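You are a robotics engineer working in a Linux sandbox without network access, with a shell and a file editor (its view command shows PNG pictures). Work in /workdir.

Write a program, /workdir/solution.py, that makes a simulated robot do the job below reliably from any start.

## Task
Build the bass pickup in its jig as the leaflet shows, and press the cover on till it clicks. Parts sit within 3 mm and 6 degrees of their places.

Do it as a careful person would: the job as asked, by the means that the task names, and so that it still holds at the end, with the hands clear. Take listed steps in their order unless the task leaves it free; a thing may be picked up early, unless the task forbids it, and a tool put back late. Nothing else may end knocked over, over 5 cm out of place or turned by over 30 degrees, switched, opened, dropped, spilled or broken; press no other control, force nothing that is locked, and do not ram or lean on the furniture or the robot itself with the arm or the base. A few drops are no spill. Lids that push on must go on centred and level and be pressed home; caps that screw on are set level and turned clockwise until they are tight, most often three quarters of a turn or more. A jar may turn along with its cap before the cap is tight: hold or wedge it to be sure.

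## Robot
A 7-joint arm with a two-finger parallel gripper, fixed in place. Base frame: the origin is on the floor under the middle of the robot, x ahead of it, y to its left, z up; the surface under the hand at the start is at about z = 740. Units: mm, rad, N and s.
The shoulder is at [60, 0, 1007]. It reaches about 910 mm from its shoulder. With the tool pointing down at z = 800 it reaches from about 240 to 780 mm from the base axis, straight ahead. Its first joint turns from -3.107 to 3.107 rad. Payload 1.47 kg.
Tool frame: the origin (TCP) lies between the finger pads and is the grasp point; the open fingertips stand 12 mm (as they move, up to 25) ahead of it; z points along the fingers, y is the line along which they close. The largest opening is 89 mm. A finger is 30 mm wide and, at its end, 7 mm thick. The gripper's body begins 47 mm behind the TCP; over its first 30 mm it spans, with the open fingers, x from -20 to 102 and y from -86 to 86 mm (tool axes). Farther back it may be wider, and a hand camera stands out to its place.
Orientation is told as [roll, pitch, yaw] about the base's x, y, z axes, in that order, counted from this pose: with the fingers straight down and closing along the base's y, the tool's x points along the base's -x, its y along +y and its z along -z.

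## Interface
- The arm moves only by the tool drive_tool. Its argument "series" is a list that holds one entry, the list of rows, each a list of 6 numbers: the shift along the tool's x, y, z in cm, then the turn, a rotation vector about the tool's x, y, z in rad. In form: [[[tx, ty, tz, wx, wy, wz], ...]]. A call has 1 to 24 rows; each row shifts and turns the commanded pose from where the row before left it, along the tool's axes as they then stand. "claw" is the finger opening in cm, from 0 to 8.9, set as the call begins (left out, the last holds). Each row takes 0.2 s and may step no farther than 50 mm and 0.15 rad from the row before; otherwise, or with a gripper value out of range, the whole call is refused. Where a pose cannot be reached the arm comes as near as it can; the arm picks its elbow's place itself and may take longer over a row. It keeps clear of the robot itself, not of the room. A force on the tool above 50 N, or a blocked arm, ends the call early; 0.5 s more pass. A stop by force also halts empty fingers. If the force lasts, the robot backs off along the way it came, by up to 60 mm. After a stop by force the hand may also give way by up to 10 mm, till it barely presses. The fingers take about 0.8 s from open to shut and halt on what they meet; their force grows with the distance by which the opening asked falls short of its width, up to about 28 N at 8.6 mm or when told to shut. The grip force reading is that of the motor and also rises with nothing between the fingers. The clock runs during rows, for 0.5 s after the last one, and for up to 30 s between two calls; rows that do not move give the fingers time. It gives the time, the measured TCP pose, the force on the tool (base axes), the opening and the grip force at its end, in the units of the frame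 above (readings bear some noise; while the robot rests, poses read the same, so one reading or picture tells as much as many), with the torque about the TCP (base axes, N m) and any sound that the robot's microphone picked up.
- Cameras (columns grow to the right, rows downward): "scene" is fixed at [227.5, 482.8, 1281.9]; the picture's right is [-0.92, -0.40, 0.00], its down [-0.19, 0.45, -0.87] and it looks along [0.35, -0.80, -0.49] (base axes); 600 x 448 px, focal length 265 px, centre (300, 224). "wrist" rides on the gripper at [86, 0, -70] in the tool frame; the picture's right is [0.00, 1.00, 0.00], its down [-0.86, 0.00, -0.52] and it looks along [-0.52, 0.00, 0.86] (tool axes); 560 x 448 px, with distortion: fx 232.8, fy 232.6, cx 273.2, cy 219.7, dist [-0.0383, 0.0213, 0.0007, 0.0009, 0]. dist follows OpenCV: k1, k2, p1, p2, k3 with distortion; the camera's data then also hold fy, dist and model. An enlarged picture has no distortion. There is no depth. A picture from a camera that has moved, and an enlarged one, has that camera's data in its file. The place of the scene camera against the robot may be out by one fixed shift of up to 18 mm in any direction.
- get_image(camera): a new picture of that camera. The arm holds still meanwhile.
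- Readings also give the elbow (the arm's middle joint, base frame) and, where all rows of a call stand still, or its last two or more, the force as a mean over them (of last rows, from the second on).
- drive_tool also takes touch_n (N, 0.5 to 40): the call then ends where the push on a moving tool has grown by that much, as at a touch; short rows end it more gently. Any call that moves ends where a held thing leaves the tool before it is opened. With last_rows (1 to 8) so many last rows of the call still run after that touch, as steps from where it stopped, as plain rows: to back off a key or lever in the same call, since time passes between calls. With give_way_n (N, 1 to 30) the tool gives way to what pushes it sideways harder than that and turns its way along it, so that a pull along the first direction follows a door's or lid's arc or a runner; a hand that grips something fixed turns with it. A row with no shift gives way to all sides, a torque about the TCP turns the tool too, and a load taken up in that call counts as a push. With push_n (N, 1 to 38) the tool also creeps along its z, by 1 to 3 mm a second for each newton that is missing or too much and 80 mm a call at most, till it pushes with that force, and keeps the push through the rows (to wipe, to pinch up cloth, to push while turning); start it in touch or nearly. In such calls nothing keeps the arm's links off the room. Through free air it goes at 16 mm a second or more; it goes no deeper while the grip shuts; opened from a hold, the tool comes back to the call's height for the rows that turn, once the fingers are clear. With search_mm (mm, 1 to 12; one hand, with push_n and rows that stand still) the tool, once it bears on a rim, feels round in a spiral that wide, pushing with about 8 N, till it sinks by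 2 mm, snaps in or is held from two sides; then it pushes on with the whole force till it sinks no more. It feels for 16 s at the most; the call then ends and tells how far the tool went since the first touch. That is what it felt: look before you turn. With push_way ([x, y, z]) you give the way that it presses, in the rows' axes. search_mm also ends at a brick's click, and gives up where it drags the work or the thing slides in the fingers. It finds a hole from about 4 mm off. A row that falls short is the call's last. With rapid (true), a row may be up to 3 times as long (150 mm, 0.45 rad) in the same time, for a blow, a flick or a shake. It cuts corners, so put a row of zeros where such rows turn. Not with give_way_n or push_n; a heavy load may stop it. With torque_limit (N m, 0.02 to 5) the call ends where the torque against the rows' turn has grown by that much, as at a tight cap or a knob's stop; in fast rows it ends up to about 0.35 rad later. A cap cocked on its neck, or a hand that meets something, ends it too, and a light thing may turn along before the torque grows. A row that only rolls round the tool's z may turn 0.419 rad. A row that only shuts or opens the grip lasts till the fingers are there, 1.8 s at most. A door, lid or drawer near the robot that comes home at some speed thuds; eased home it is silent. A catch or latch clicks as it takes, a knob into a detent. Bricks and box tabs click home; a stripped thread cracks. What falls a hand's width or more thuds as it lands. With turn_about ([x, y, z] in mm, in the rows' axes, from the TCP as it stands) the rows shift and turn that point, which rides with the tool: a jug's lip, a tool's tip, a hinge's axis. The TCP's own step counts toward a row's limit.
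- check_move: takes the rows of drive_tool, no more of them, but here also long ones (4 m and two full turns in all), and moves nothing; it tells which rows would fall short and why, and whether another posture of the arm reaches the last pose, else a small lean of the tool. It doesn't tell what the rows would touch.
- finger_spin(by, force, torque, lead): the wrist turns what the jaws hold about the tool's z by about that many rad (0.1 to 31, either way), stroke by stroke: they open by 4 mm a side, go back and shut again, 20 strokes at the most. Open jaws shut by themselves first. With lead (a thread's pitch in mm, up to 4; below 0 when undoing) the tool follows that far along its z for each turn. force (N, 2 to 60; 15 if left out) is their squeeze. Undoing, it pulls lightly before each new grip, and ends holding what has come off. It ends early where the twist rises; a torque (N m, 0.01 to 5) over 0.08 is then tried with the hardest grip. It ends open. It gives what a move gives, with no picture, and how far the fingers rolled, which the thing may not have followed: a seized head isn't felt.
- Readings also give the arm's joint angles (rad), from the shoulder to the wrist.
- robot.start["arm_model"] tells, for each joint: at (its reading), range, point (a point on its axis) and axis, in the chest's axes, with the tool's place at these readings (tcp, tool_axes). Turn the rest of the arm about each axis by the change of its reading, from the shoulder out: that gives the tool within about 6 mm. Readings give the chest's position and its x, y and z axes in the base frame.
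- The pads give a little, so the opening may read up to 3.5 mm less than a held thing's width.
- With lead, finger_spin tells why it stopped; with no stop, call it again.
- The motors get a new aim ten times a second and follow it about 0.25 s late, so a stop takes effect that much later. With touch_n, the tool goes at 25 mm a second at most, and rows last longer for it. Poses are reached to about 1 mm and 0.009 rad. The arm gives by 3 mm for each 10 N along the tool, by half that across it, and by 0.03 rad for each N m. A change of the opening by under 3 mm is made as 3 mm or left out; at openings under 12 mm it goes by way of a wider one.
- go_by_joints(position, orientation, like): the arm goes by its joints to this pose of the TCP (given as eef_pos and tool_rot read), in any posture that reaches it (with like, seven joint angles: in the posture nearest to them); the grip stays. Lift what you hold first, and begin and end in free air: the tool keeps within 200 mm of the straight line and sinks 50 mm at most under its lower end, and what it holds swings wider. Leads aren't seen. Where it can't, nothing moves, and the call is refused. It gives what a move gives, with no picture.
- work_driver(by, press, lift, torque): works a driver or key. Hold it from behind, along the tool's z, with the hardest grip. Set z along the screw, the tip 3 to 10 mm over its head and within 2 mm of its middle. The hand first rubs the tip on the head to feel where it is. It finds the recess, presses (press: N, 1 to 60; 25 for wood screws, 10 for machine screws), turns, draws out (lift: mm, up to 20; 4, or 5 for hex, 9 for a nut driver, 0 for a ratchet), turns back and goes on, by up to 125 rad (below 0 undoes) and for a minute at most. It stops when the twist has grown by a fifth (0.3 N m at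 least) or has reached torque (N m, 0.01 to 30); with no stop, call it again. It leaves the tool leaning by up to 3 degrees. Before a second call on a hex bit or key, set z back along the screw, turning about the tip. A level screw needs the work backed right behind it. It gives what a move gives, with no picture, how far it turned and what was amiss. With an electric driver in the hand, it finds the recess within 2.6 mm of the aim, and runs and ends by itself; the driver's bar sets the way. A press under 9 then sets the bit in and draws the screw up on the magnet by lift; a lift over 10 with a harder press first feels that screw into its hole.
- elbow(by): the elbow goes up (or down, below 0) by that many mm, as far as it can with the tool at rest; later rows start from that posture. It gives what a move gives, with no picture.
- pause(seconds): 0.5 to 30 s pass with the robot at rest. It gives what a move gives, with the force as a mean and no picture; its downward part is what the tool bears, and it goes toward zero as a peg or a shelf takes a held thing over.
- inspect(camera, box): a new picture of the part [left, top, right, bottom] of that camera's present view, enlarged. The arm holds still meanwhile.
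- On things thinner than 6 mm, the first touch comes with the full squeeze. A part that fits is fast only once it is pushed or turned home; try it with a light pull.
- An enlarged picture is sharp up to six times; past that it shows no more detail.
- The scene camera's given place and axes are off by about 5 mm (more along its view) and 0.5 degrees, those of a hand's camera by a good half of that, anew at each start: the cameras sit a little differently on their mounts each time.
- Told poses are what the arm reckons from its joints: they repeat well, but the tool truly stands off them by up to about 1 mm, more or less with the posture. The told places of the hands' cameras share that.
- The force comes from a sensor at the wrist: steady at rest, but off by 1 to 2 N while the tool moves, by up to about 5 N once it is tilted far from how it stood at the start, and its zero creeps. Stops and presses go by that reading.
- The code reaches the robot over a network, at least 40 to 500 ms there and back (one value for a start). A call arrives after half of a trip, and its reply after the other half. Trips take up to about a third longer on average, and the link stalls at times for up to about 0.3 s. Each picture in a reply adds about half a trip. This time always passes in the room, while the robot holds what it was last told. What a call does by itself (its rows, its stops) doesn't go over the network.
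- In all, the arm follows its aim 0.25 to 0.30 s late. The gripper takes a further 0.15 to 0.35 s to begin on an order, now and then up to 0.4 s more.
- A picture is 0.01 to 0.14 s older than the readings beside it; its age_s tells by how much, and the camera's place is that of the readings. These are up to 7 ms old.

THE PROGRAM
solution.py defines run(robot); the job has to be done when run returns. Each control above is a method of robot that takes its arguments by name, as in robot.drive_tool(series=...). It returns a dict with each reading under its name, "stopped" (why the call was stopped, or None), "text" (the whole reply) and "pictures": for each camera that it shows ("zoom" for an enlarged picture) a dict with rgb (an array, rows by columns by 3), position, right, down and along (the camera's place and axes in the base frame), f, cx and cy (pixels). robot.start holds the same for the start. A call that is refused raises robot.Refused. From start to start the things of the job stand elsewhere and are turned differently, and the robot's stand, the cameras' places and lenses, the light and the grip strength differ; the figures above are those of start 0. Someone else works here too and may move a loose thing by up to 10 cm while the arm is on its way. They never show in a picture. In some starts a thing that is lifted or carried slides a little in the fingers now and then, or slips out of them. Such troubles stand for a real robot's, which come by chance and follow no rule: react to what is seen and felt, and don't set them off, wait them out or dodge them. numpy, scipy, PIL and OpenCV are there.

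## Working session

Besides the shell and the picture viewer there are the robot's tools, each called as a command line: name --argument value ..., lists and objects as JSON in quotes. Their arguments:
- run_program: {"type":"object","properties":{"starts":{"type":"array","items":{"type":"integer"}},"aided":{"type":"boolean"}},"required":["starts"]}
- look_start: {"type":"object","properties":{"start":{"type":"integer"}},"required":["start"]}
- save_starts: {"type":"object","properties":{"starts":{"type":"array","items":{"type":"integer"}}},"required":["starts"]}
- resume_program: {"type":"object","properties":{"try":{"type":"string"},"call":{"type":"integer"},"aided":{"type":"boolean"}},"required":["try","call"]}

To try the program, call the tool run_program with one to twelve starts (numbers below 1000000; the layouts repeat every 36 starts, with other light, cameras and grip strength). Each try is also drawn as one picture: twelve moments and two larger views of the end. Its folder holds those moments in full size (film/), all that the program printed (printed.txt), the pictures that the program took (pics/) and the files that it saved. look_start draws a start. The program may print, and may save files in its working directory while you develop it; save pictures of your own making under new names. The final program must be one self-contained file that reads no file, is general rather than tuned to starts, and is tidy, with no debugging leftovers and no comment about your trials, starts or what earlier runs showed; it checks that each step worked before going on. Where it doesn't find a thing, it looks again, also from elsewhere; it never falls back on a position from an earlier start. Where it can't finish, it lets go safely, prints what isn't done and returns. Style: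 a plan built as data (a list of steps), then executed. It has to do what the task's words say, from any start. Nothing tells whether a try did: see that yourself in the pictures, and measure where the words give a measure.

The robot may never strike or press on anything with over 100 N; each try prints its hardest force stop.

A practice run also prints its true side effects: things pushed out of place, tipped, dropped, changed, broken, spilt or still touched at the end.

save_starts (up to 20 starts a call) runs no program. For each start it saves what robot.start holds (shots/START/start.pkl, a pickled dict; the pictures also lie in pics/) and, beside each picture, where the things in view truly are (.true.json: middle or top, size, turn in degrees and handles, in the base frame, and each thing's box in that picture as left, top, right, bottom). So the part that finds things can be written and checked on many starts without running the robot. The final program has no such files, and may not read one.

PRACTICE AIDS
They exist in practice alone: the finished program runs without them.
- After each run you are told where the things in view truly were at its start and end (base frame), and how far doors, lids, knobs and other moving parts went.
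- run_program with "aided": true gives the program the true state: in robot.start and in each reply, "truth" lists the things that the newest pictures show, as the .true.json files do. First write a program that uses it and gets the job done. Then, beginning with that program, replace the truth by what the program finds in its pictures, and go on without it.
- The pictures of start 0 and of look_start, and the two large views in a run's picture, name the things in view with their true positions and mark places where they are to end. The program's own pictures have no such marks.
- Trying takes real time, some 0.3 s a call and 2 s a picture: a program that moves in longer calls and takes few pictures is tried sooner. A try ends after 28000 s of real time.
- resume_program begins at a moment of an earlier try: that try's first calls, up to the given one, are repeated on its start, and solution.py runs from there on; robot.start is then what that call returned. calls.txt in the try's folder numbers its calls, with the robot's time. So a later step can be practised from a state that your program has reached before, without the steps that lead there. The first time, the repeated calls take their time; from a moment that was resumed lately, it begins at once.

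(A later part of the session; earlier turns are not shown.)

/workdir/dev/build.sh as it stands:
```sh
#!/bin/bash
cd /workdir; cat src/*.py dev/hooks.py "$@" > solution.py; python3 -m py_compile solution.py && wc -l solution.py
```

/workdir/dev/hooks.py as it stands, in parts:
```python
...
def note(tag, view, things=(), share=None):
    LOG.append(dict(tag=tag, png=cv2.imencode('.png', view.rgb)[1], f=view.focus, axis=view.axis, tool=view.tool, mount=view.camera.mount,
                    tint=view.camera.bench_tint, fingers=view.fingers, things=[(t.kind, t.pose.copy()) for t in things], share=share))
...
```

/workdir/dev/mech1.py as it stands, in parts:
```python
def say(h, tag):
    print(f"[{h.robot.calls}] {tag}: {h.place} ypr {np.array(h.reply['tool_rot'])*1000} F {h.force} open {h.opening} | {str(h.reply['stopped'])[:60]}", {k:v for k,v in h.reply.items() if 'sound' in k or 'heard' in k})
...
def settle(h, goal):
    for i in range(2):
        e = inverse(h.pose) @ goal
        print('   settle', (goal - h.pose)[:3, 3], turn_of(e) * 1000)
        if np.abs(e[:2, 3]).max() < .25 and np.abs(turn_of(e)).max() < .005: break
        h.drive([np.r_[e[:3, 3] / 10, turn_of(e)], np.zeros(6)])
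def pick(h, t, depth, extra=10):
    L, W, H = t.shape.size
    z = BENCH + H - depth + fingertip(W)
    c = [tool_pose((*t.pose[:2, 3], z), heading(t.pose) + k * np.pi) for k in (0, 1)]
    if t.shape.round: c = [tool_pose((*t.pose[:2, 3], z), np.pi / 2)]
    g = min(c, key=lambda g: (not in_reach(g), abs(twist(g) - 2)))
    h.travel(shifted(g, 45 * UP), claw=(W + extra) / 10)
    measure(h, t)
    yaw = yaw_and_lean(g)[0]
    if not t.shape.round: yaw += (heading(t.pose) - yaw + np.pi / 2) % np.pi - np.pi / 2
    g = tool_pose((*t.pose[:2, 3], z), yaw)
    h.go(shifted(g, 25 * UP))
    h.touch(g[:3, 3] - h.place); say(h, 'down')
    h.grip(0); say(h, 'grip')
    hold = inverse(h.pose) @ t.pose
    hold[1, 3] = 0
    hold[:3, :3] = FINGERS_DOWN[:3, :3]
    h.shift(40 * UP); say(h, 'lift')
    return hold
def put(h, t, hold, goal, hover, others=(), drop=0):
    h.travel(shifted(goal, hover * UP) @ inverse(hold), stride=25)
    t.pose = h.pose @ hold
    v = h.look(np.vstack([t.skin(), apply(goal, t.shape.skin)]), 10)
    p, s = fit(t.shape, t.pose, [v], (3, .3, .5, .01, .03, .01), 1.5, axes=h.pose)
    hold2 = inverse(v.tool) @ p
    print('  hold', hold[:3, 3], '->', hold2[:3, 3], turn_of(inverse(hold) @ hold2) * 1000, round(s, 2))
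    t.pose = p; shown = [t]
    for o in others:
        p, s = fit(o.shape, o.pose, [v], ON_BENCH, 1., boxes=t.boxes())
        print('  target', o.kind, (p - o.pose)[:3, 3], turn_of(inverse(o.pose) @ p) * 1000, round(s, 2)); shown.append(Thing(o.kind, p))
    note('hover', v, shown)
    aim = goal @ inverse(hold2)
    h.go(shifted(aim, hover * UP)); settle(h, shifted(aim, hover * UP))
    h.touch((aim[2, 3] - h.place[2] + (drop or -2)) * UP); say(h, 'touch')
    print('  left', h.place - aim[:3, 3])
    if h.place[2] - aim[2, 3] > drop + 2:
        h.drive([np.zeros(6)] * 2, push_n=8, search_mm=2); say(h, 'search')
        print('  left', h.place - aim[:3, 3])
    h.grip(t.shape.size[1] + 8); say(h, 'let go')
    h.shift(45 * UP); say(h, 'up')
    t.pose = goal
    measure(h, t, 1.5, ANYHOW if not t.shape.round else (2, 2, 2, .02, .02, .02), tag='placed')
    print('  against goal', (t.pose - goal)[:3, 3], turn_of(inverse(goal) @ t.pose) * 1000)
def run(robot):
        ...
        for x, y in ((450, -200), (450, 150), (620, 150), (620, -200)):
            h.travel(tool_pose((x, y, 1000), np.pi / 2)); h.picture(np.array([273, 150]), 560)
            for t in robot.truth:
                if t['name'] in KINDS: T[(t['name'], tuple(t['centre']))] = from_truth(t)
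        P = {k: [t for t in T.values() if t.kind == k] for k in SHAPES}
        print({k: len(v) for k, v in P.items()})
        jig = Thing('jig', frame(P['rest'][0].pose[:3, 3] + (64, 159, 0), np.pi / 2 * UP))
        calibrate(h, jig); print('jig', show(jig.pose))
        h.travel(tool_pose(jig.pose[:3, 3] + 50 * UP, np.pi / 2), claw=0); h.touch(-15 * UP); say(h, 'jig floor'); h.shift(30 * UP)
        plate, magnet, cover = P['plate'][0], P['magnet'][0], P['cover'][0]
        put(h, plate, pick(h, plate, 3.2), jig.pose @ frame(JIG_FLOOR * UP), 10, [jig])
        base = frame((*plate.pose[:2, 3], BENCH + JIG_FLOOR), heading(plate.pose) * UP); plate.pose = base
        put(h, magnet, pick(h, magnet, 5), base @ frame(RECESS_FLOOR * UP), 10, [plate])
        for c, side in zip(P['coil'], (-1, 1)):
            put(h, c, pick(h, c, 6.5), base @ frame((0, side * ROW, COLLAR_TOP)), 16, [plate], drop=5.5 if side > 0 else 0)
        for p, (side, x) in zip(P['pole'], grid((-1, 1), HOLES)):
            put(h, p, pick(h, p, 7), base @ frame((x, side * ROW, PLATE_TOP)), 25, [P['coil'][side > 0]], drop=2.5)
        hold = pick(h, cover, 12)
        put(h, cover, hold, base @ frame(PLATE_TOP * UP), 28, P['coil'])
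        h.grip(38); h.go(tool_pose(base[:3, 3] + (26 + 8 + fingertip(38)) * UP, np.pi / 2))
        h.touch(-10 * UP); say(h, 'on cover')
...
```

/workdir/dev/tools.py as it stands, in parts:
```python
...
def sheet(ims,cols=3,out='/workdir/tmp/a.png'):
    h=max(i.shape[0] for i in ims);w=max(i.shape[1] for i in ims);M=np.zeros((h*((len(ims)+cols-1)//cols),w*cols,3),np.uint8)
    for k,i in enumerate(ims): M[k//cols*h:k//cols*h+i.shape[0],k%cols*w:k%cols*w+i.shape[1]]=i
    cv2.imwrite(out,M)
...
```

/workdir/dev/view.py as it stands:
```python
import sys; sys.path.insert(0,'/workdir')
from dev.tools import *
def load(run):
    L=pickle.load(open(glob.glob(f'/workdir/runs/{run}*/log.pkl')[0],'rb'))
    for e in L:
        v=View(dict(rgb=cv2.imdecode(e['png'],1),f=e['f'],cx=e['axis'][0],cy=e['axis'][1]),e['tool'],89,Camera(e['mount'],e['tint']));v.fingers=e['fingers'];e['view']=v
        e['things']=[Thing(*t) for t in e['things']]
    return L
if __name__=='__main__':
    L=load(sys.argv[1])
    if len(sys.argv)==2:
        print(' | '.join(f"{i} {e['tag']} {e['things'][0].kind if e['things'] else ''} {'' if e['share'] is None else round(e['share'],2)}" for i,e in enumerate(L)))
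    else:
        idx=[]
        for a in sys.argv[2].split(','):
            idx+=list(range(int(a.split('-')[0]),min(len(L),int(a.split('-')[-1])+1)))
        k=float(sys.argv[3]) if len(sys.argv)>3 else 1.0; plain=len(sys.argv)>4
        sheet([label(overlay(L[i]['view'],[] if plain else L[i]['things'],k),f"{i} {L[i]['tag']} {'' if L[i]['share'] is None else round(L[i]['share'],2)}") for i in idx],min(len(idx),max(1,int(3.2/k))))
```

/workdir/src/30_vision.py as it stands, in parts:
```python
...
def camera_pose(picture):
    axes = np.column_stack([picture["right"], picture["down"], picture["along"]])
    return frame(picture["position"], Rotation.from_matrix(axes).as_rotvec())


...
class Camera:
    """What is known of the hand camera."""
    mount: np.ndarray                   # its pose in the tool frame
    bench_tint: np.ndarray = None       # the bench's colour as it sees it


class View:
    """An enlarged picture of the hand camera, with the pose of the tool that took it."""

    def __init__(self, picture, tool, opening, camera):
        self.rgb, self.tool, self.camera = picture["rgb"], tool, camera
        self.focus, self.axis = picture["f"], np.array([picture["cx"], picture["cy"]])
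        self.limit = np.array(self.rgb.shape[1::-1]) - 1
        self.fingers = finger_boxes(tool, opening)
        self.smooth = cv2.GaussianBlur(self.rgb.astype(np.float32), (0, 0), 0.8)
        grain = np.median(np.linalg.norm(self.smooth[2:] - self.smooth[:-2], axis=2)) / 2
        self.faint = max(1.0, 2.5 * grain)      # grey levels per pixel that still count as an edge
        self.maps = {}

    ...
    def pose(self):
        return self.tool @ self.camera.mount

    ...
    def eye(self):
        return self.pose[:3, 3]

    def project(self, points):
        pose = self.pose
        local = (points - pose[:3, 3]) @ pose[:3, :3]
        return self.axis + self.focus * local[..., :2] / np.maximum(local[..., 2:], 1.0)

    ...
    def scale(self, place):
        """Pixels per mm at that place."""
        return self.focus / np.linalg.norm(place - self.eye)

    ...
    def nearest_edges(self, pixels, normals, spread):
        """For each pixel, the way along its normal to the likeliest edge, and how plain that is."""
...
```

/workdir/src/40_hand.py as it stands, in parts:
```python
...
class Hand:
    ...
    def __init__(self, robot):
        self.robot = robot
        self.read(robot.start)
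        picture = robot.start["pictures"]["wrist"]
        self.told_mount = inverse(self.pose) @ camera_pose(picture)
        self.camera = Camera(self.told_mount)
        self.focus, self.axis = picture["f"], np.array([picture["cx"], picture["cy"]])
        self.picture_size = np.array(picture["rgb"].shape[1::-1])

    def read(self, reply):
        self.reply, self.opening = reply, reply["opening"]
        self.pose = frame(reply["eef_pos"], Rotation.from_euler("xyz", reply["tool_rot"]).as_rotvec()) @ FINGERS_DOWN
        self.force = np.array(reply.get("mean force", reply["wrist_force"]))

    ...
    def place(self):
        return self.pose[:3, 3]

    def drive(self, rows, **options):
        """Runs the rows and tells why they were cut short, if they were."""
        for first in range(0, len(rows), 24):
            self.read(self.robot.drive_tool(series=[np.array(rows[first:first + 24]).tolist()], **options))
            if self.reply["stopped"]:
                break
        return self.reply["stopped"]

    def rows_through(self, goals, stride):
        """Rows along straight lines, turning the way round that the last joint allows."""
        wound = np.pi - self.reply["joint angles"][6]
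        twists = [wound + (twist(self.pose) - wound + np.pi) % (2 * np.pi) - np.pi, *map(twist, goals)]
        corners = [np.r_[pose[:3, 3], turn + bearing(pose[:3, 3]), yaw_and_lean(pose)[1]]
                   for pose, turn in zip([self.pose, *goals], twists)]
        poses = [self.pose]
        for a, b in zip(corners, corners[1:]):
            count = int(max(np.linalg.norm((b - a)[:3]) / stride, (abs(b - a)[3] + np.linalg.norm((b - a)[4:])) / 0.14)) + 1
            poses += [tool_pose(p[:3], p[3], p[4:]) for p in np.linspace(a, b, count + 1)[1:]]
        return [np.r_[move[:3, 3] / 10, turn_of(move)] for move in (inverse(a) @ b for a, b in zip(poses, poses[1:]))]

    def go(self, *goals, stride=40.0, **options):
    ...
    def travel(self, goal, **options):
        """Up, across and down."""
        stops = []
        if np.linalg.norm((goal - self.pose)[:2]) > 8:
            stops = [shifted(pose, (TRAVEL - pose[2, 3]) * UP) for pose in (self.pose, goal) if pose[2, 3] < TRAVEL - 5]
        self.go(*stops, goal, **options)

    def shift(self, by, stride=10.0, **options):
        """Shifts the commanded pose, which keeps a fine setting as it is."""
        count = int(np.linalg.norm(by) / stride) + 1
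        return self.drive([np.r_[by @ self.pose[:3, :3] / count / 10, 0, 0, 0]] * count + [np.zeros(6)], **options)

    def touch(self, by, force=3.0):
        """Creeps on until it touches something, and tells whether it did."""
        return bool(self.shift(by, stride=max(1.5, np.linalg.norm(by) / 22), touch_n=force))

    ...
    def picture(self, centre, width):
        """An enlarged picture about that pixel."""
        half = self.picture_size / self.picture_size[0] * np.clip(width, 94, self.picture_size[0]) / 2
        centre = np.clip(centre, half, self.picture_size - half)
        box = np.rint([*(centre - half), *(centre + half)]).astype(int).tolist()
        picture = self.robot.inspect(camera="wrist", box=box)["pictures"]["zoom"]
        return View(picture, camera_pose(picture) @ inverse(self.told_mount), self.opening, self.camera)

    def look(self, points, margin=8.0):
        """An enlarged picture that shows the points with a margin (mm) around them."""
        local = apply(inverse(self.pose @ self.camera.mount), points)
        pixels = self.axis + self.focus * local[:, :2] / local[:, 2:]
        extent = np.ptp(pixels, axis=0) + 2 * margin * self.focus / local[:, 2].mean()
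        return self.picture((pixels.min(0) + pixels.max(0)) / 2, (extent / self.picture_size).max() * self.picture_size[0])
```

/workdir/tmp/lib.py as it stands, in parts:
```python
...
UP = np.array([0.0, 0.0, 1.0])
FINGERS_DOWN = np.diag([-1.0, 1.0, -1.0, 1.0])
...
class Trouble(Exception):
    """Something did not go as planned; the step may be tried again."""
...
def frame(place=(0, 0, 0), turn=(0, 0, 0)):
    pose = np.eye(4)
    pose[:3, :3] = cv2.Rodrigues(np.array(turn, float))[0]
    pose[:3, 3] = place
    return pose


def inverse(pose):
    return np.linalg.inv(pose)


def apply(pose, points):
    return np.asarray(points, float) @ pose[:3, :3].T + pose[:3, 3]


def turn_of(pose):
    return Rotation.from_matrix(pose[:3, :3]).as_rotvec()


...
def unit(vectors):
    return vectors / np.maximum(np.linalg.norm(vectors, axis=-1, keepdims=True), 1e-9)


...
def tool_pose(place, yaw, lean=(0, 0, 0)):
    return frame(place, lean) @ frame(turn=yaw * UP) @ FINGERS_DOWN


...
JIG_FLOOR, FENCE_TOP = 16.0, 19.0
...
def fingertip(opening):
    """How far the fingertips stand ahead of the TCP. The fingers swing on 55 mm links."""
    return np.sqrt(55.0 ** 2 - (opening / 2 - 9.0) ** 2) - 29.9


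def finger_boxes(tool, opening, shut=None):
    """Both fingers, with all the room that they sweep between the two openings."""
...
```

```bash
cd /workdir && head -75 runs/010_start6/printed.txt | cut -c1-200; python3 dev/view.py 010 5-16
```

```text
{'jig': 0, 'plate': 1, 'magnet': 1, 'coil': 2, 'cover': 1, 'pole': 8, 'stand': 1, 'rest': 1}
calibration [-2.35 -1.5  -7.76 -0.55  0.21 -0.15  0.72  0.27  0.09] [0.27 0.25 0.3  0.28 0.42]
jig [545.73 -50.28 740.  ] yaw 90.1 tilt 0.0
[21] jig floor: [545.6 -51.1 779.8] ypr [   0.   -5. 1573.] F [0.1 0.1 0.6] open 0.0 | stopped in row 9: the force on the tool changed by as much a {}
  look plate [ 366.83 -178.49  740.54] yaw 11.6 tilt 0.1 0.92
[26] down: [ 366.9 -179.2  763.4] ypr [ -2.   0. 208.] F [0.2 0.1 0.2] open 63.6 | None {}
[27] grip: [ 368.7 -180.1  767.7] ypr [ -7.  -6. 199.] F [-0.37  0.68  7.68] open 0.0 | None {}
[28] lift: [ 366.5 -179.1  785.3] ypr [ -5.  -3. 201.] F [ 0.3  0.1 -0.1] open 0.0 | stopped in row 3: the held thing left the tool; the commande {}
  hold [ 1.68  0.   27.14] -> [ 1.09 -1.47 27.  ] [-2.22 -5.37  0.75] 0.03
  target jig [ 0.03 -0.05  0.36] [0.2  0.25 0.04] 0.97
   settle [ 0.02  0.45 -0.4 ] [4.78 1.37 0.4 ]
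   settle [ 0.12 -0.45 -0.3 ] [-7.23 -3.63  1.4 ]
[34] touch: [544.7 -49.4 780.2] ypr [   7.    3. 1573.] F [ 0.4  0.  -0.1] open 0.0 | None {}
  left [ 0.38 -0.35 -2.8 ]
[35] let go: [544.8 -49.5 780. ] ypr [   5.    3. 1573.] F [0.17 0.03 0.13] open 62.4 | None {}
[36] up: [544.5 -48.9 825.1] ypr [   5.    3. 1573.] F [ 0.4 -0.2 -0.1] open 62.4 | None {}
  placed plate [546.12 -50.35 756.15] yaw 90.1 tilt 0.5 0.33
  against goal [ 0.4  -0.07  0.15] [ 2.78  8.56 -0.48]
  look magnet [417.79  51.56 739.88] yaw -106.0 tilt 0.0 0.9
[41] down: [418.4  51.2 769. ] ypr [   2.    2. 1291.] F [0.3 0.1 0. ] open 22.4 | None {}
[42] grip: [418.3  51.3 768.9] ypr [   4.    2. 1291.] F [ 0.3   0.16 -0.04] open 12.0 | None {}
[43] lift: [418.3  51.1 808.6] ypr [   4.    2. 1291.] F [ 0.5  0.  -0.4] open 12.0 | None {}
  hold [-0.17  0.   29.02] -> [-0.62 -1.23 28.78] [-4.13 -2.   -6.  ] 0.66
  target plate [ 0.12 -0.27  0.08] [0.02 0.11 0.69] 0.26
   settle [0.42 0.07 0.78] [4.87 4.97 3.15]
   settle [-0.38 -0.13 -0.22] [ 0.88 -2.99 -4.89]
[49] touch: [545.1 -50.9 785.6] ypr [   5.    5. 1581.] F [0.3 0.2 0. ] open 12.0 | None {}
  left [ 0.08  0.03 -1.18]
[50] let go: [545.1 -50.9 785.6] ypr [   5.    5. 1581.] F [0.27 0.18 0.13] open 20.0 | None {}
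[51] up: [545.3 -50.9 830.8] ypr [   5.    3. 1581.] F [-0.1  0.2 -0.1] open 20.0 | None {}
  placed magnet [544.37 -52.49 758.71] yaw 90.7 tilt 1.8 0.93
  against goal [-1.75 -2.14  0.71] [ 5.29 30.74 11.86]
  look coil [ 601.71 -291.63  740.02] yaw 68.3 tilt 0.0 0.94
[56] down: [ 601.6 -291.9  772.5] ypr [   0.   -2. 1195.] F [ 0.4 -0.1  0.1] open 32.0 | None {}
[57] grip: [ 601.5 -291.8  772.6] ypr [   0.   -3. 1195.] F [ 0.24 -0.01  0.03] open 22.0 | None {}
[58] lift: [ 601.6 -291.4  812.6] ypr [   0.   -2. 1195.] F [ 0.3  0.  -0.8] open 22.0 | None {}
  hold [-0.14  0.   32.58] -> [-0.62 -0.88 32.12] [-1.41  3.63 11.77] 0.87
  target plate [-0.14 -0.35 -0.04] [ 0.04  0.   14.82] 0.26
   settle [-0.36 -0.17  0.11] [ 0.58 -1.63  3.89]
   settle [ 0.64  0.23 -0.69] [ 0.55 -1.62 -4.11]
[64] touch: [558.1 -50.6 796.4] ypr [   2.   -1. 1562.] F [ 0.1 -0.1 -0.4] open 22.0 | None {}
  left [ 1.06  0.47 -1.71]
[65] let go: [558.1 -50.6 796.4] ypr [   2.   -1. 1562.] F [-0.02 -0.09 -0.18] open 31.2 | None {}
[66] up: [557.  -50.5 842.2] ypr [   2.   -1. 1562.] F [ 0.5  0.1 -0.1] open 31.2 | None {}
  placed coil [560.17 -51.33 766.58] yaw 92.0 tilt 3.3 0.12
  against goal [ 2.29 -0.98  0.58] [-57.68  -4.89  34.09]
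  look coil [ 674.04 -281.46  739.99] yaw -86.8 tilt 0.0 0.91
[71] down: [ 673.9 -282.9  772.4] ypr [  -2.   -5. 1628.] F [ 0.2 -0.1 -0.1] open 31.2 | None {}
[72] grip: [ 673.9 -282.8  772.4] ypr [  -2.   -5. 1628.] F [ 0.25 -0.14  0.05] open 22.0 | None {}
[73] lift: [ 673.9 -283.   812.4] ypr [  -2.   -5. 1628.] F [ 0.4  0.1 -0.7] open 22.0 | None {}
  hold [-1.17  0.   32.41] -> [-1.1  -0.93 32.04] [-2.53  4.51  9.87] 0.85
  target plate [-0.3  -0.6  -0.01] [0.02 0.03 6.89] 0.2
   settle [ 0.02  0.1  -0.27] [-2.54 -4.5   1.99]
[77] touch: [533.3 -51.5 804. ] ypr [   2.    0. 1564.] F [ 0.1  0.  -0.5] open 22.0 | None {}
  left [-0.22  0.1   5.97]
[78] let go: [533.4 -51.5 804.1] ypr [   2.    0. 1564.] F [ 0.27 -0.02  0.01] open 31.2 | None {}
[79] up: [534.1 -51.6 848.6] ypr [   0.    0. 1564.] F [ 0.1 -0.1  0. ] open 31.2 | None {}
  placed coil [535.62 -53.27 768.21] yaw 90.4 tilt 1.5 0.22
  against goal [ 1.25 -2.91  2.21] [-7.57 24.92  6.79]
  look pole [ 468.19 -106.69  740.12] yaw 33.2 tilt 0.0 0.83
[84] down: [ 469.3 -107.   780. ] ypr [   0.    0. 1572.] F [ 0.1 -0.1  0.1] open 19.2 | None {}
[85] grip: [ 469.2 -107.   780. ] ypr [   0.    0. 1572.] F [ 0.15 -0.08  0.04] open 9.2 | None {}
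[86] lift: [ 469.  -107.2  820.3] ypr [   0.    0. 1572.] F [ 0.3  0.1 -0.2] open 9.2 | None {}
  hold [-0.31  0.   39.88] -> [-0.64 -1.3  39.65] [-1.52  4.58  0.94] 0.54
  target coil [-0.36 -0.36  0.  ] [ 0.14 -1.24 22.63] 0.24
   settle [0.47 0.24 0.15] [ 1.43  4.43 -6.92]
   settle [-0.23  0.44 -0.85] [ 0.49 -4.59  5.06]
[92] touch: [557.  -79.3 816. ] ypr [   5.   -9. 1567.] F [0.1 0.2 0. ] open 9.2 | stopped in row 8: the force on the tool changed by as much a {}
  left [ 0.33  0.36 16.35]
[93] search: [557.3 -80.8 808.1] ypr [  -9.   -4. 1550.] F [-0.25 -0.16  7.51] open 9.2 | None {}
  left [ 0.63 -1.14  8.45]
[94] let go: [557.  -80.9 808.1] ypr [  -7.   -4. 1550.] F [ 0.27 -0.06  0.11] open 17.2 | None {}
[95] up: [554.6 -81.2 848.4] ypr [   4.   -9. 1567.] F [ 0.  -0.1  0.1] open 17.2 | None {}
  placed pole [555.97 -78.12 761.52] yaw 90.1 tilt 0.9 0.39
  against goal [-1.94  0.72  1.52] [16.47 -1.36  0.12]
```

View /workdir/tmp/a.png

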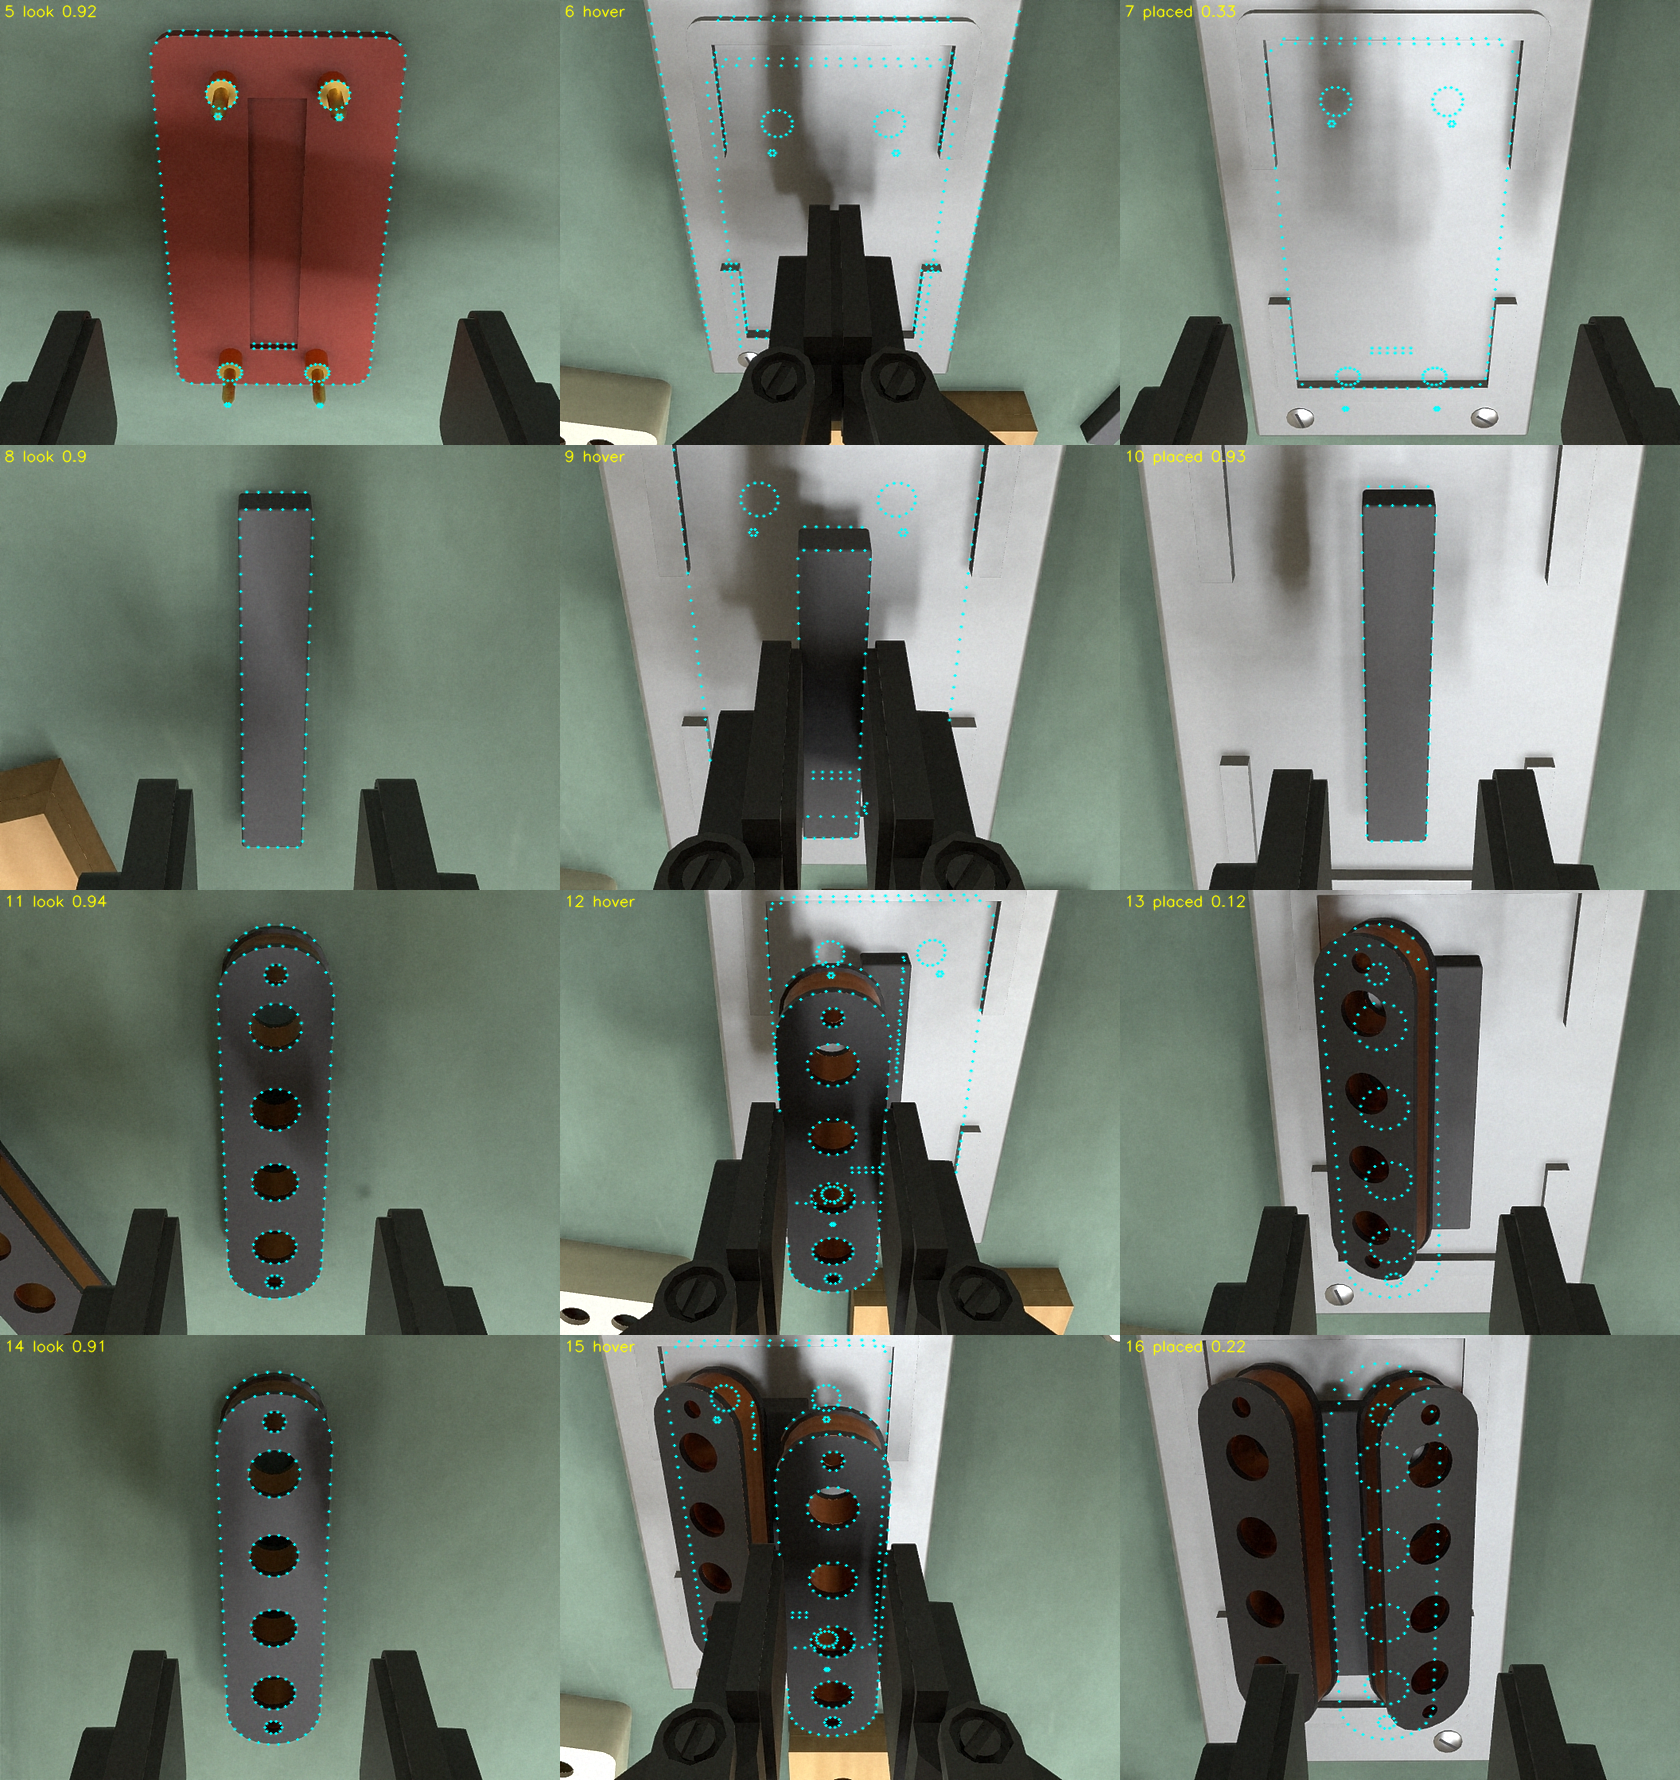

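```bash
cd /workdir && cat > tmp/t.py <<'E'
import sys; sys.path.insert(0,'/workdir')
from dev.view import *
L=load('010')
ims=[]
for i,w in ((6,0),(9,12),(8,22.4),(5,63.6)):
    v=L[i]['view']
    im=np.clip((v.rgb[:,:,::-1]/255.)**.5*255,0,255).astype(np.uint8)
    im=cv2.resize(im,None,fx=1.6,fy=1.6,interpolation=cv2.INTER_CUBIC)
    for s in(1,-1):
        for y in (w/2,w/2+7):
            for z in np.arange(-10,fingertip(w)+.1,1)[::-1]+ (fingertip(w)%1):
                p=v.project(apply(v.tool,(15,s*y,z)))
                cv2.circle(im,tuple(int(x) for x in((p+.5)*1.6-.5)*8),7,(255,255,0),-1,cv2.LINE_AA,3)
    ims.append(im)
sheet(ims,2)
E
python3 tmp/t.py
```

```text
(no output)
```

View /workdir/tmp/a.png

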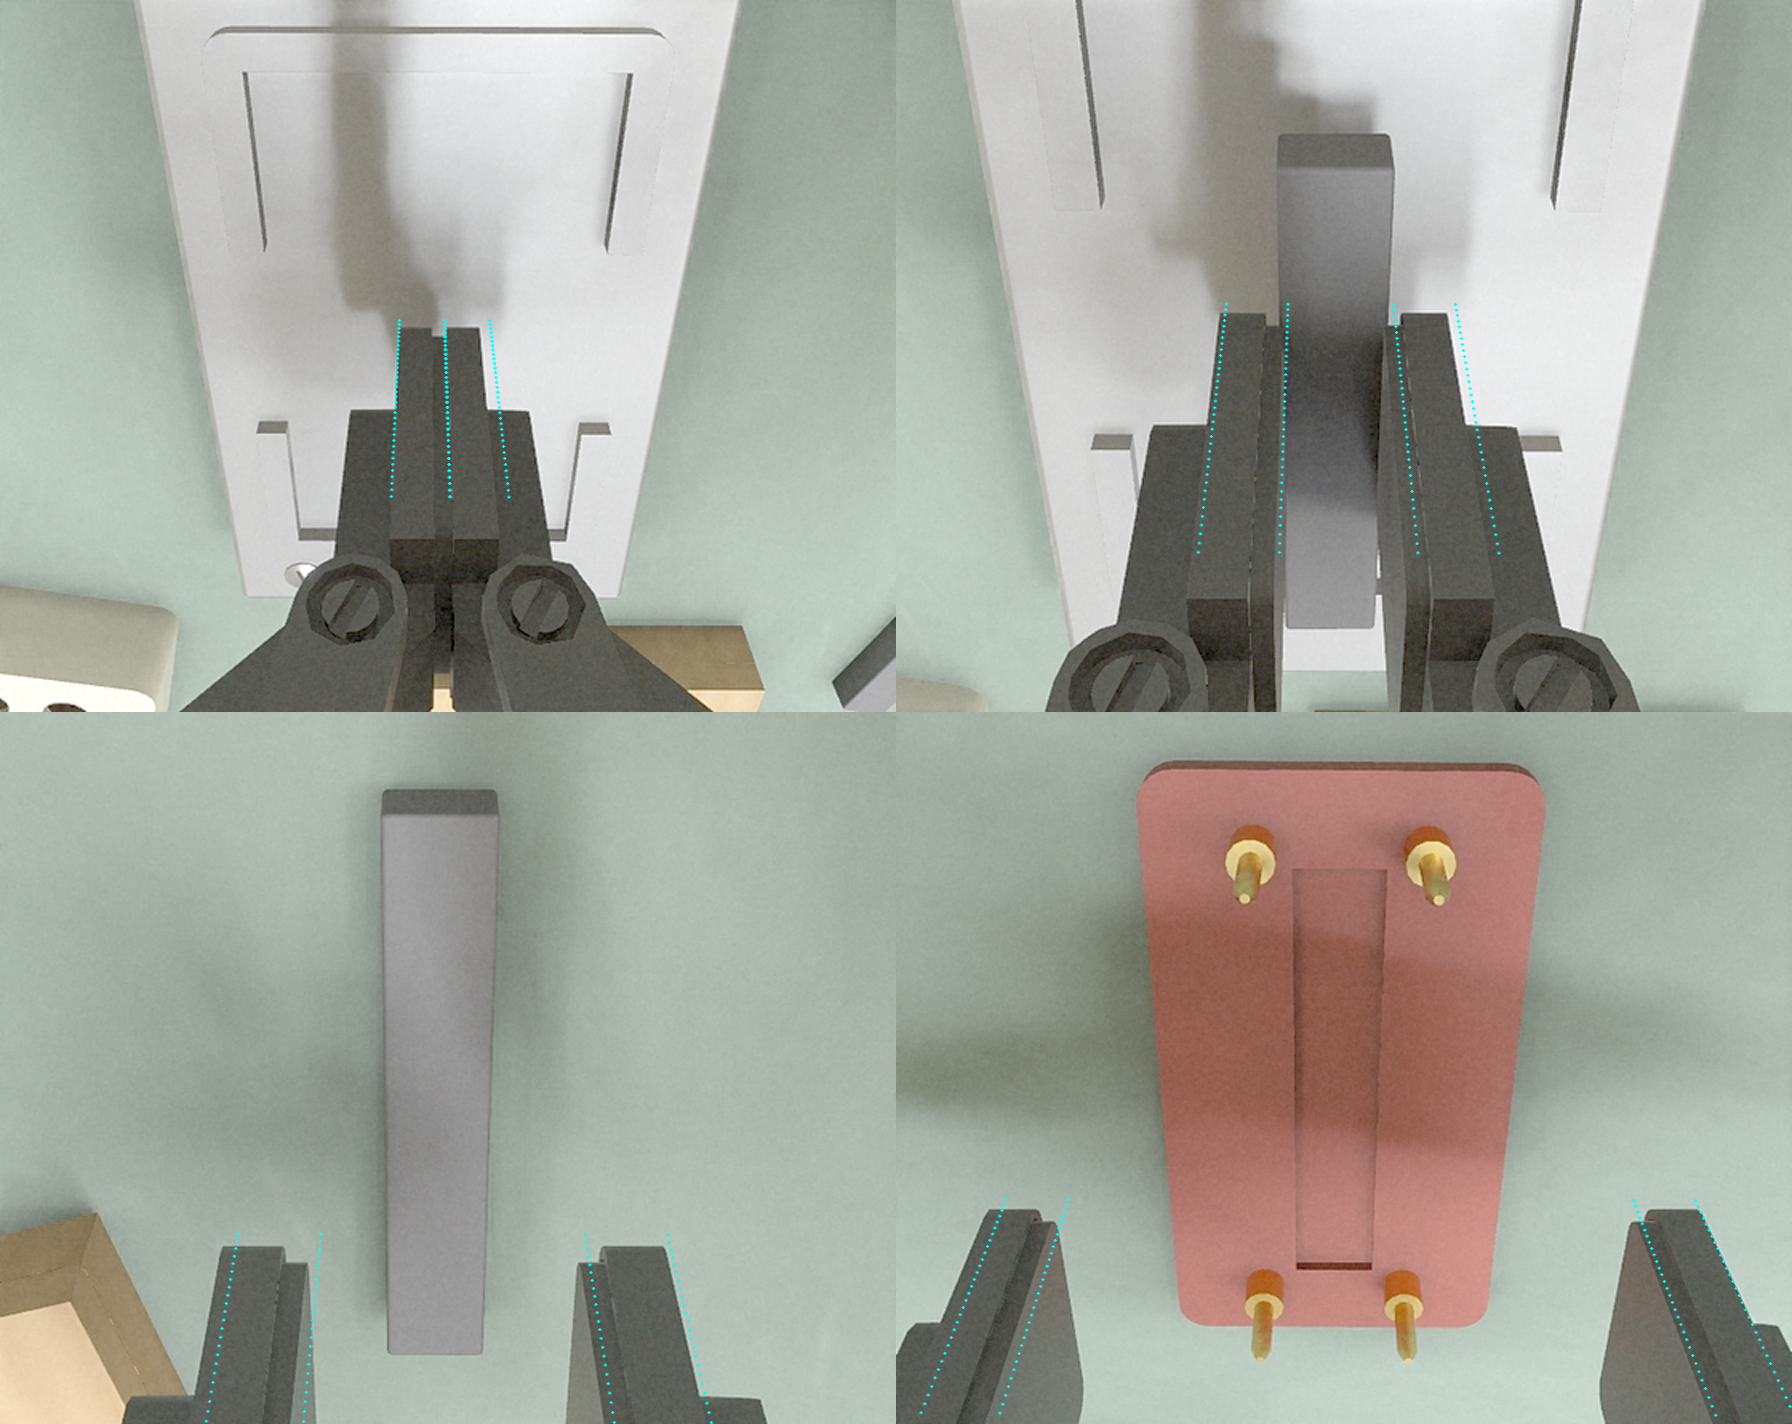

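```bash
cd /workdir && cat > dev/sub.py <<'E'
def sub(f,a,b,n=1):
    s=open(f).read(); assert a in s,(f,a); assert n==0 or s.count(a)==n,(f,a,s.count(a)); open(f,'w').write(s.replace(a,b))
E
python3 - <<'E'
from dev.sub import sub
f='src/40_hand.py'
sub(f,"""        self.robot = robot
        self.read(robot.start)""","""        self.robot = robot
        self.offset = np.eye(4)     # from the TCP as it is told to where the fingers really are
        self.read(robot.start)""")
sub(f,"""        self.pose = frame(reply["eef_pos"], Rotation.from_euler("xyz", reply["tool_rot"]).as_rotvec()) @ FINGERS_DOWN
""","""        told = frame(reply["eef_pos"], Rotation.from_euler("xyz", reply["tool_rot"]).as_rotvec()) @ FINGERS_DOWN
        self.pose = told @ self.offset
""")
sub(f,"""        return [np.r_[move[:3, 3] / 10, turn_of(move)] for move in (inverse(a) @ b for a, b in zip(poses, poses[1:]))]
""","""        return [self.row(a, b) for a, b in zip(poses, poses[1:])]

    def row(self, start, end):
        move = self.offset @ inverse(start) @ end @ inverse(self.offset)
        return np.r_[move[:3, 3] / 10, turn_of(move)]
""")
sub(f,"""        return View(picture, camera_pose(picture) @ inverse(self.told_mount), self.opening, self.camera)""",
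"""        return View(picture, camera_pose(picture) @ inverse(self.told_mount), self.offset, self.opening, self.camera)""")
f='src/30_vision.py'
sub(f,"mount: np.ndarray                   # its pose in the tool frame","mount: np.ndarray                   # its pose against the TCP as it is told")
sub(f,"""    def __init__(self, picture, tool, opening, camera):
        self.rgb, self.tool, self.camera = picture["rgb"], tool, camera""","""    def __init__(self, picture, told, offset, opening, camera):
        self.rgb, self.told, self.tool, self.camera = picture["rgb"], told, told @ offset, camera""")
sub(f,"finger_boxes(tool, opening)","finger_boxes(self.tool, opening)")
sub(f,"return self.tool @ self.camera.mount","return self.told @ self.camera.mount")
sub('src/40_hand.py',"inverse(self.pose @ self.camera.mount)","inverse(self.pose @ inverse(self.offset) @ self.camera.mount)")
sub('dev/hooks.py',"tool=view.tool,","tool=view.told, offset=inverse(view.told) @ view.tool,")
sub('dev/view.py',"e['tool'],89,","e['tool'],e.get('offset',np.eye(4)),89,")
open('src/50_calibration.py','a').write('''

def find_fingers(hand, jig):
    """Feels how far the fingers reach, and sees where their middle is against the bright jig."""
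    floor = apply(jig.pose, JIG_FLOOR * UP)
    hand.travel(tool_pose(floor + (fingertip(20) + 8) * UP, np.pi / 2), claw=2.0)
    flanks = np.array([(15, side * (hand.opening / 2 + 7), z) for side in (1, -1) for z in range(12, 22)], float)
    view = hand.look(apply(hand.pose, flanks), 10)
    note("fingers", view)
    pixels, beside = (view.project(apply(view.tool, flanks + (0, y, 0))) for y in (0, 1))
    ways, _ = view.nearest_edges(pixels, unit(beside - pixels), 1.2 * view.scale(hand.place))
    aside = np.median((ways / np.linalg.norm(beside - pixels, axis=1)).reshape(2, -1), axis=1)
    if not hand.touch(-14 * UP):
        raise Trouble("the jig is not as high as it looks")
    hand.offset = hand.offset @ frame((0, aside.mean(), hand.place[2] - fingertip(hand.opening) - floor[2]))
    print("fingers", aside, hand.offset[:3, 3])
    hand.shift(30 * UP)
''')
f='dev/mech1.py'
sub(f,"h.travel(tool_pose(jig.pose[:3, 3] + 50 * UP, np.pi / 2), claw=0); h.touch(-15 * UP); say(h, 'jig floor'); h.shift(30 * UP)","find_fingers(h, jig)")
sub(f,"pick(h, plate, 3.2)","pick(h, plate, 6, 7)")
sub(f,"pick(h, magnet, 5)","pick(h, magnet, 5.7)")
sub(f,"    h.shift(40 * UP); say(h, 'lift')","    h.shift(40 * UP); say(h, 'lift')\n    if h.opening < W - 2: raise Trouble('missed')")
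sub(f,"    print('  against goal'","    if t.kind != 'cover' and np.abs((t.pose - goal)[:3, 3]).max() > 3: raise Trouble('misplaced')\n    print('  against goal'")
sub(f,"h.drive([np.r_[e[:3, 3] / 10, turn_of(e)], np.zeros(6)])","h.drive([h.row(h.pose, goal), np.zeros(6)])")
E
dev/build.sh dev/mech1.py
```

```text
753 solution.py
```

run_program --starts '[6]' --aided true

```text
start 6: the program crashed; ended at 448 s after 199 calls; force stops 0; side effects: none; picture: runs/011_start6/film.png
truly, at the start (base frame, mm): pickup base plate middle [368.0, -178.0, 751.0], turned 12.0 degrees; ceramic bar magnet middle [419.0, 52.0, 744.0], turned -106.0 degrees; wound bass coil middle [603.0, -291.0, 746.0], turned 68.0 degrees; wound bass coil middle [675.0, -281.0, 746.0], turned -87.0 degrees; steel pole piece middle [469.0, -107.0, 751.0], turned 40.0 degrees; steel pole piece middle [715.0, -37.0, 751.0], turned -81.0 degrees; steel pole piece middle [630.0, -112.0, 751.0], turned -29.0 degrees; steel pole piece middle [691.0, 169.0, 751.0], turned -179.0 degrees; steel pole piece middle [374.0, -44.0, 751.0], turned 141.0 degrees; steel pole piece middle [578.0, -171.0, 751.0], turned 65.0 degrees; steel pole piece middle [314.0, 55.0, 751.0], turned 13.0 degrees; steel pole piece middle [696.0, -88.0, 751.0], turned 119.0 degrees; bass pickup cover middle [666.0, 68.0, 751.0], turned 167.0 degrees; plate rest middle [482.0, -210.0, 745.0], turned -90.0 degrees
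truly, at the end (base frame, mm): pickup base plate middle [547.0, -50.0, 767.0], turned 90.0 degrees; wound bass coil middle [558.0, -51.0, 772.0], turned 90.0 degrees; wound bass coil middle [535.0, -51.0, 772.0], turned -90.0 degrees; steel pole piece middle [610.0, -98.0, 745.0], turned 90.0 degrees; steel pole piece middle [558.0, -60.0, 771.0], turned -75.0 degrees; steel pole piece middle [558.0, -41.0, 771.0], turned -27.0 degrees; steel pole piece middle [558.0, -22.0, 771.0], turned -178.0 degrees; steel pole piece middle [535.0, -79.0, 771.0], turned 135.0 degrees; steel pole piece middle [535.0, -60.0, 771.0], turned 68.0 degrees; steel pole piece middle [535.0, -42.0, 771.0], turned 16.0 degrees; steel pole piece middle [602.0, -33.0, 745.0], turned 113.0 degrees; bass pickup cover middle [666.0, 68.0, 751.0], turned 167.0 degrees; plate rest middle [482.0, -210.0, 745.0], turned -90.0 degrees; pole piece stand middle [507.0, 135.0, 748.0], turned -90.0 degrees; pickup leaflet middle [858.0, -106.0, 873.0], turned -97.0 degrees
 [313.57  55.3  781.69] ypr [   2.    0. 1571.] F [0.2 0.3 0.1] open 20.0 | None {}
[183] grip: [313.57  55.3  781.69] ypr [   2.    0. 1571.] F [0.21 0.21 0.15] open 9.2 | None {}
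[184] lift: [313.07  55.3  822.09] ypr [   0.    0. 1571.] F [ 0.2  0.1 -0.1] open 9.2 | None {}
  hold [ 0.17  0.   41.59] -> [ 0.13 -2.01 41.23] [-0.62  4.98  1.62] 0.34
  target coil [ 0.37 -0.11  0.12] [ 0.13 -1.07  7.2 ] 0.46
   settle [ 0.01 -0.06 -0.06] [2.39 4.02 2.38]
[188] touch: [531.67 -41.8  820.39] ypr [   3.   -9. 1571.] F [0.3 0.1 0.7] open 9.2 | stopped in row 7: the force on the tool changed by as much a {}
  left [ 0.09 -0.24 19.16]
[189] search: [534.77 -41.8  803.9 ] ypr [  -5.   -5. 1569.] F [-0.22  0.66  5.61] open 9.2 | stopped in row 2: it sank and bears again, or is held from t {}
  left [ 3.18 -0.24  2.66]
[190] let go: [534.77 -41.9  804.1 ] ypr [  -5.   -5. 1567.] F [0.31 0.2  0.67] open 17.2 | None {}
[191] up: [534.67 -42.   848.5 ] ypr [  -5.   -5. 1567.] F [ 0.2  0.1 -0.1] open 17.2 | None {}
  placed pole [533.43 -42.3  760.24] yaw 90.0 tilt 0.5 0.59
  against goal [-0.14 -0.81  0.24] [-4.12  8.42 -0.2 ]
  look pole [694.71 -88.55 740.01] yaw 113.1 tilt 0.0 0.91
[196] down: [694.77 -88.7  781.  ] ypr [  -2.    2. 1576.] F [0.  0.2 0.1] open 20.0 | None {}
[197] grip: [694.77 -88.3  781.2 ] ypr [  -2.   -2. 1576.] F [0.24 0.23 0.17] open 9.6 | None {}
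[198] lift: [694.97 -88.2  821.2 ] ypr [  -2.   -2. 1576.] F [ 0.3  0.2 -0.3] open 9.6 | None {}
Traceback (most recent call last):
  File "solution.py", line 744, in run
    put(h, p, pick(h, p, 7), base @ frame((x, side * ROW, PLATE_TOP)), 25, [P['coil'][side > 0]], drop=2.5)
    ~~~^^^^^^^^^^^^^^^^^^^^^^^^^^^^^^^^^^^^^^^^^^^^^^^^^^^^^^^^^^^^^^^^^^^^^^^^^^^^^^^^^^^^^^^^^^^^^^^^^^^^
  File "solution.py", line 700, in put
    h.travel(shifted(goal, hover * UP) @ inverse(hold), stride=25)
    ~~~~~~~~^^^^^^^^^^^^^^^^^^^^^^^^^^^^^^^^^^^^^^^^^^^^^^^^^^^^^^
  File "solution.py", line 561, in travel
    self.go(*stops, goal, **options)
    ~~~~~~~^^^^^^^^^^^^^^^^^^^^^^^^^
  File "solution.py", line 549, in go
    raise Trouble(f"the arm was stopped: {stopped}")
<run_path>.Trouble: the arm was stopped: stopped in row 6: the held thing left the tool; the commanded pose is now the measured one
```

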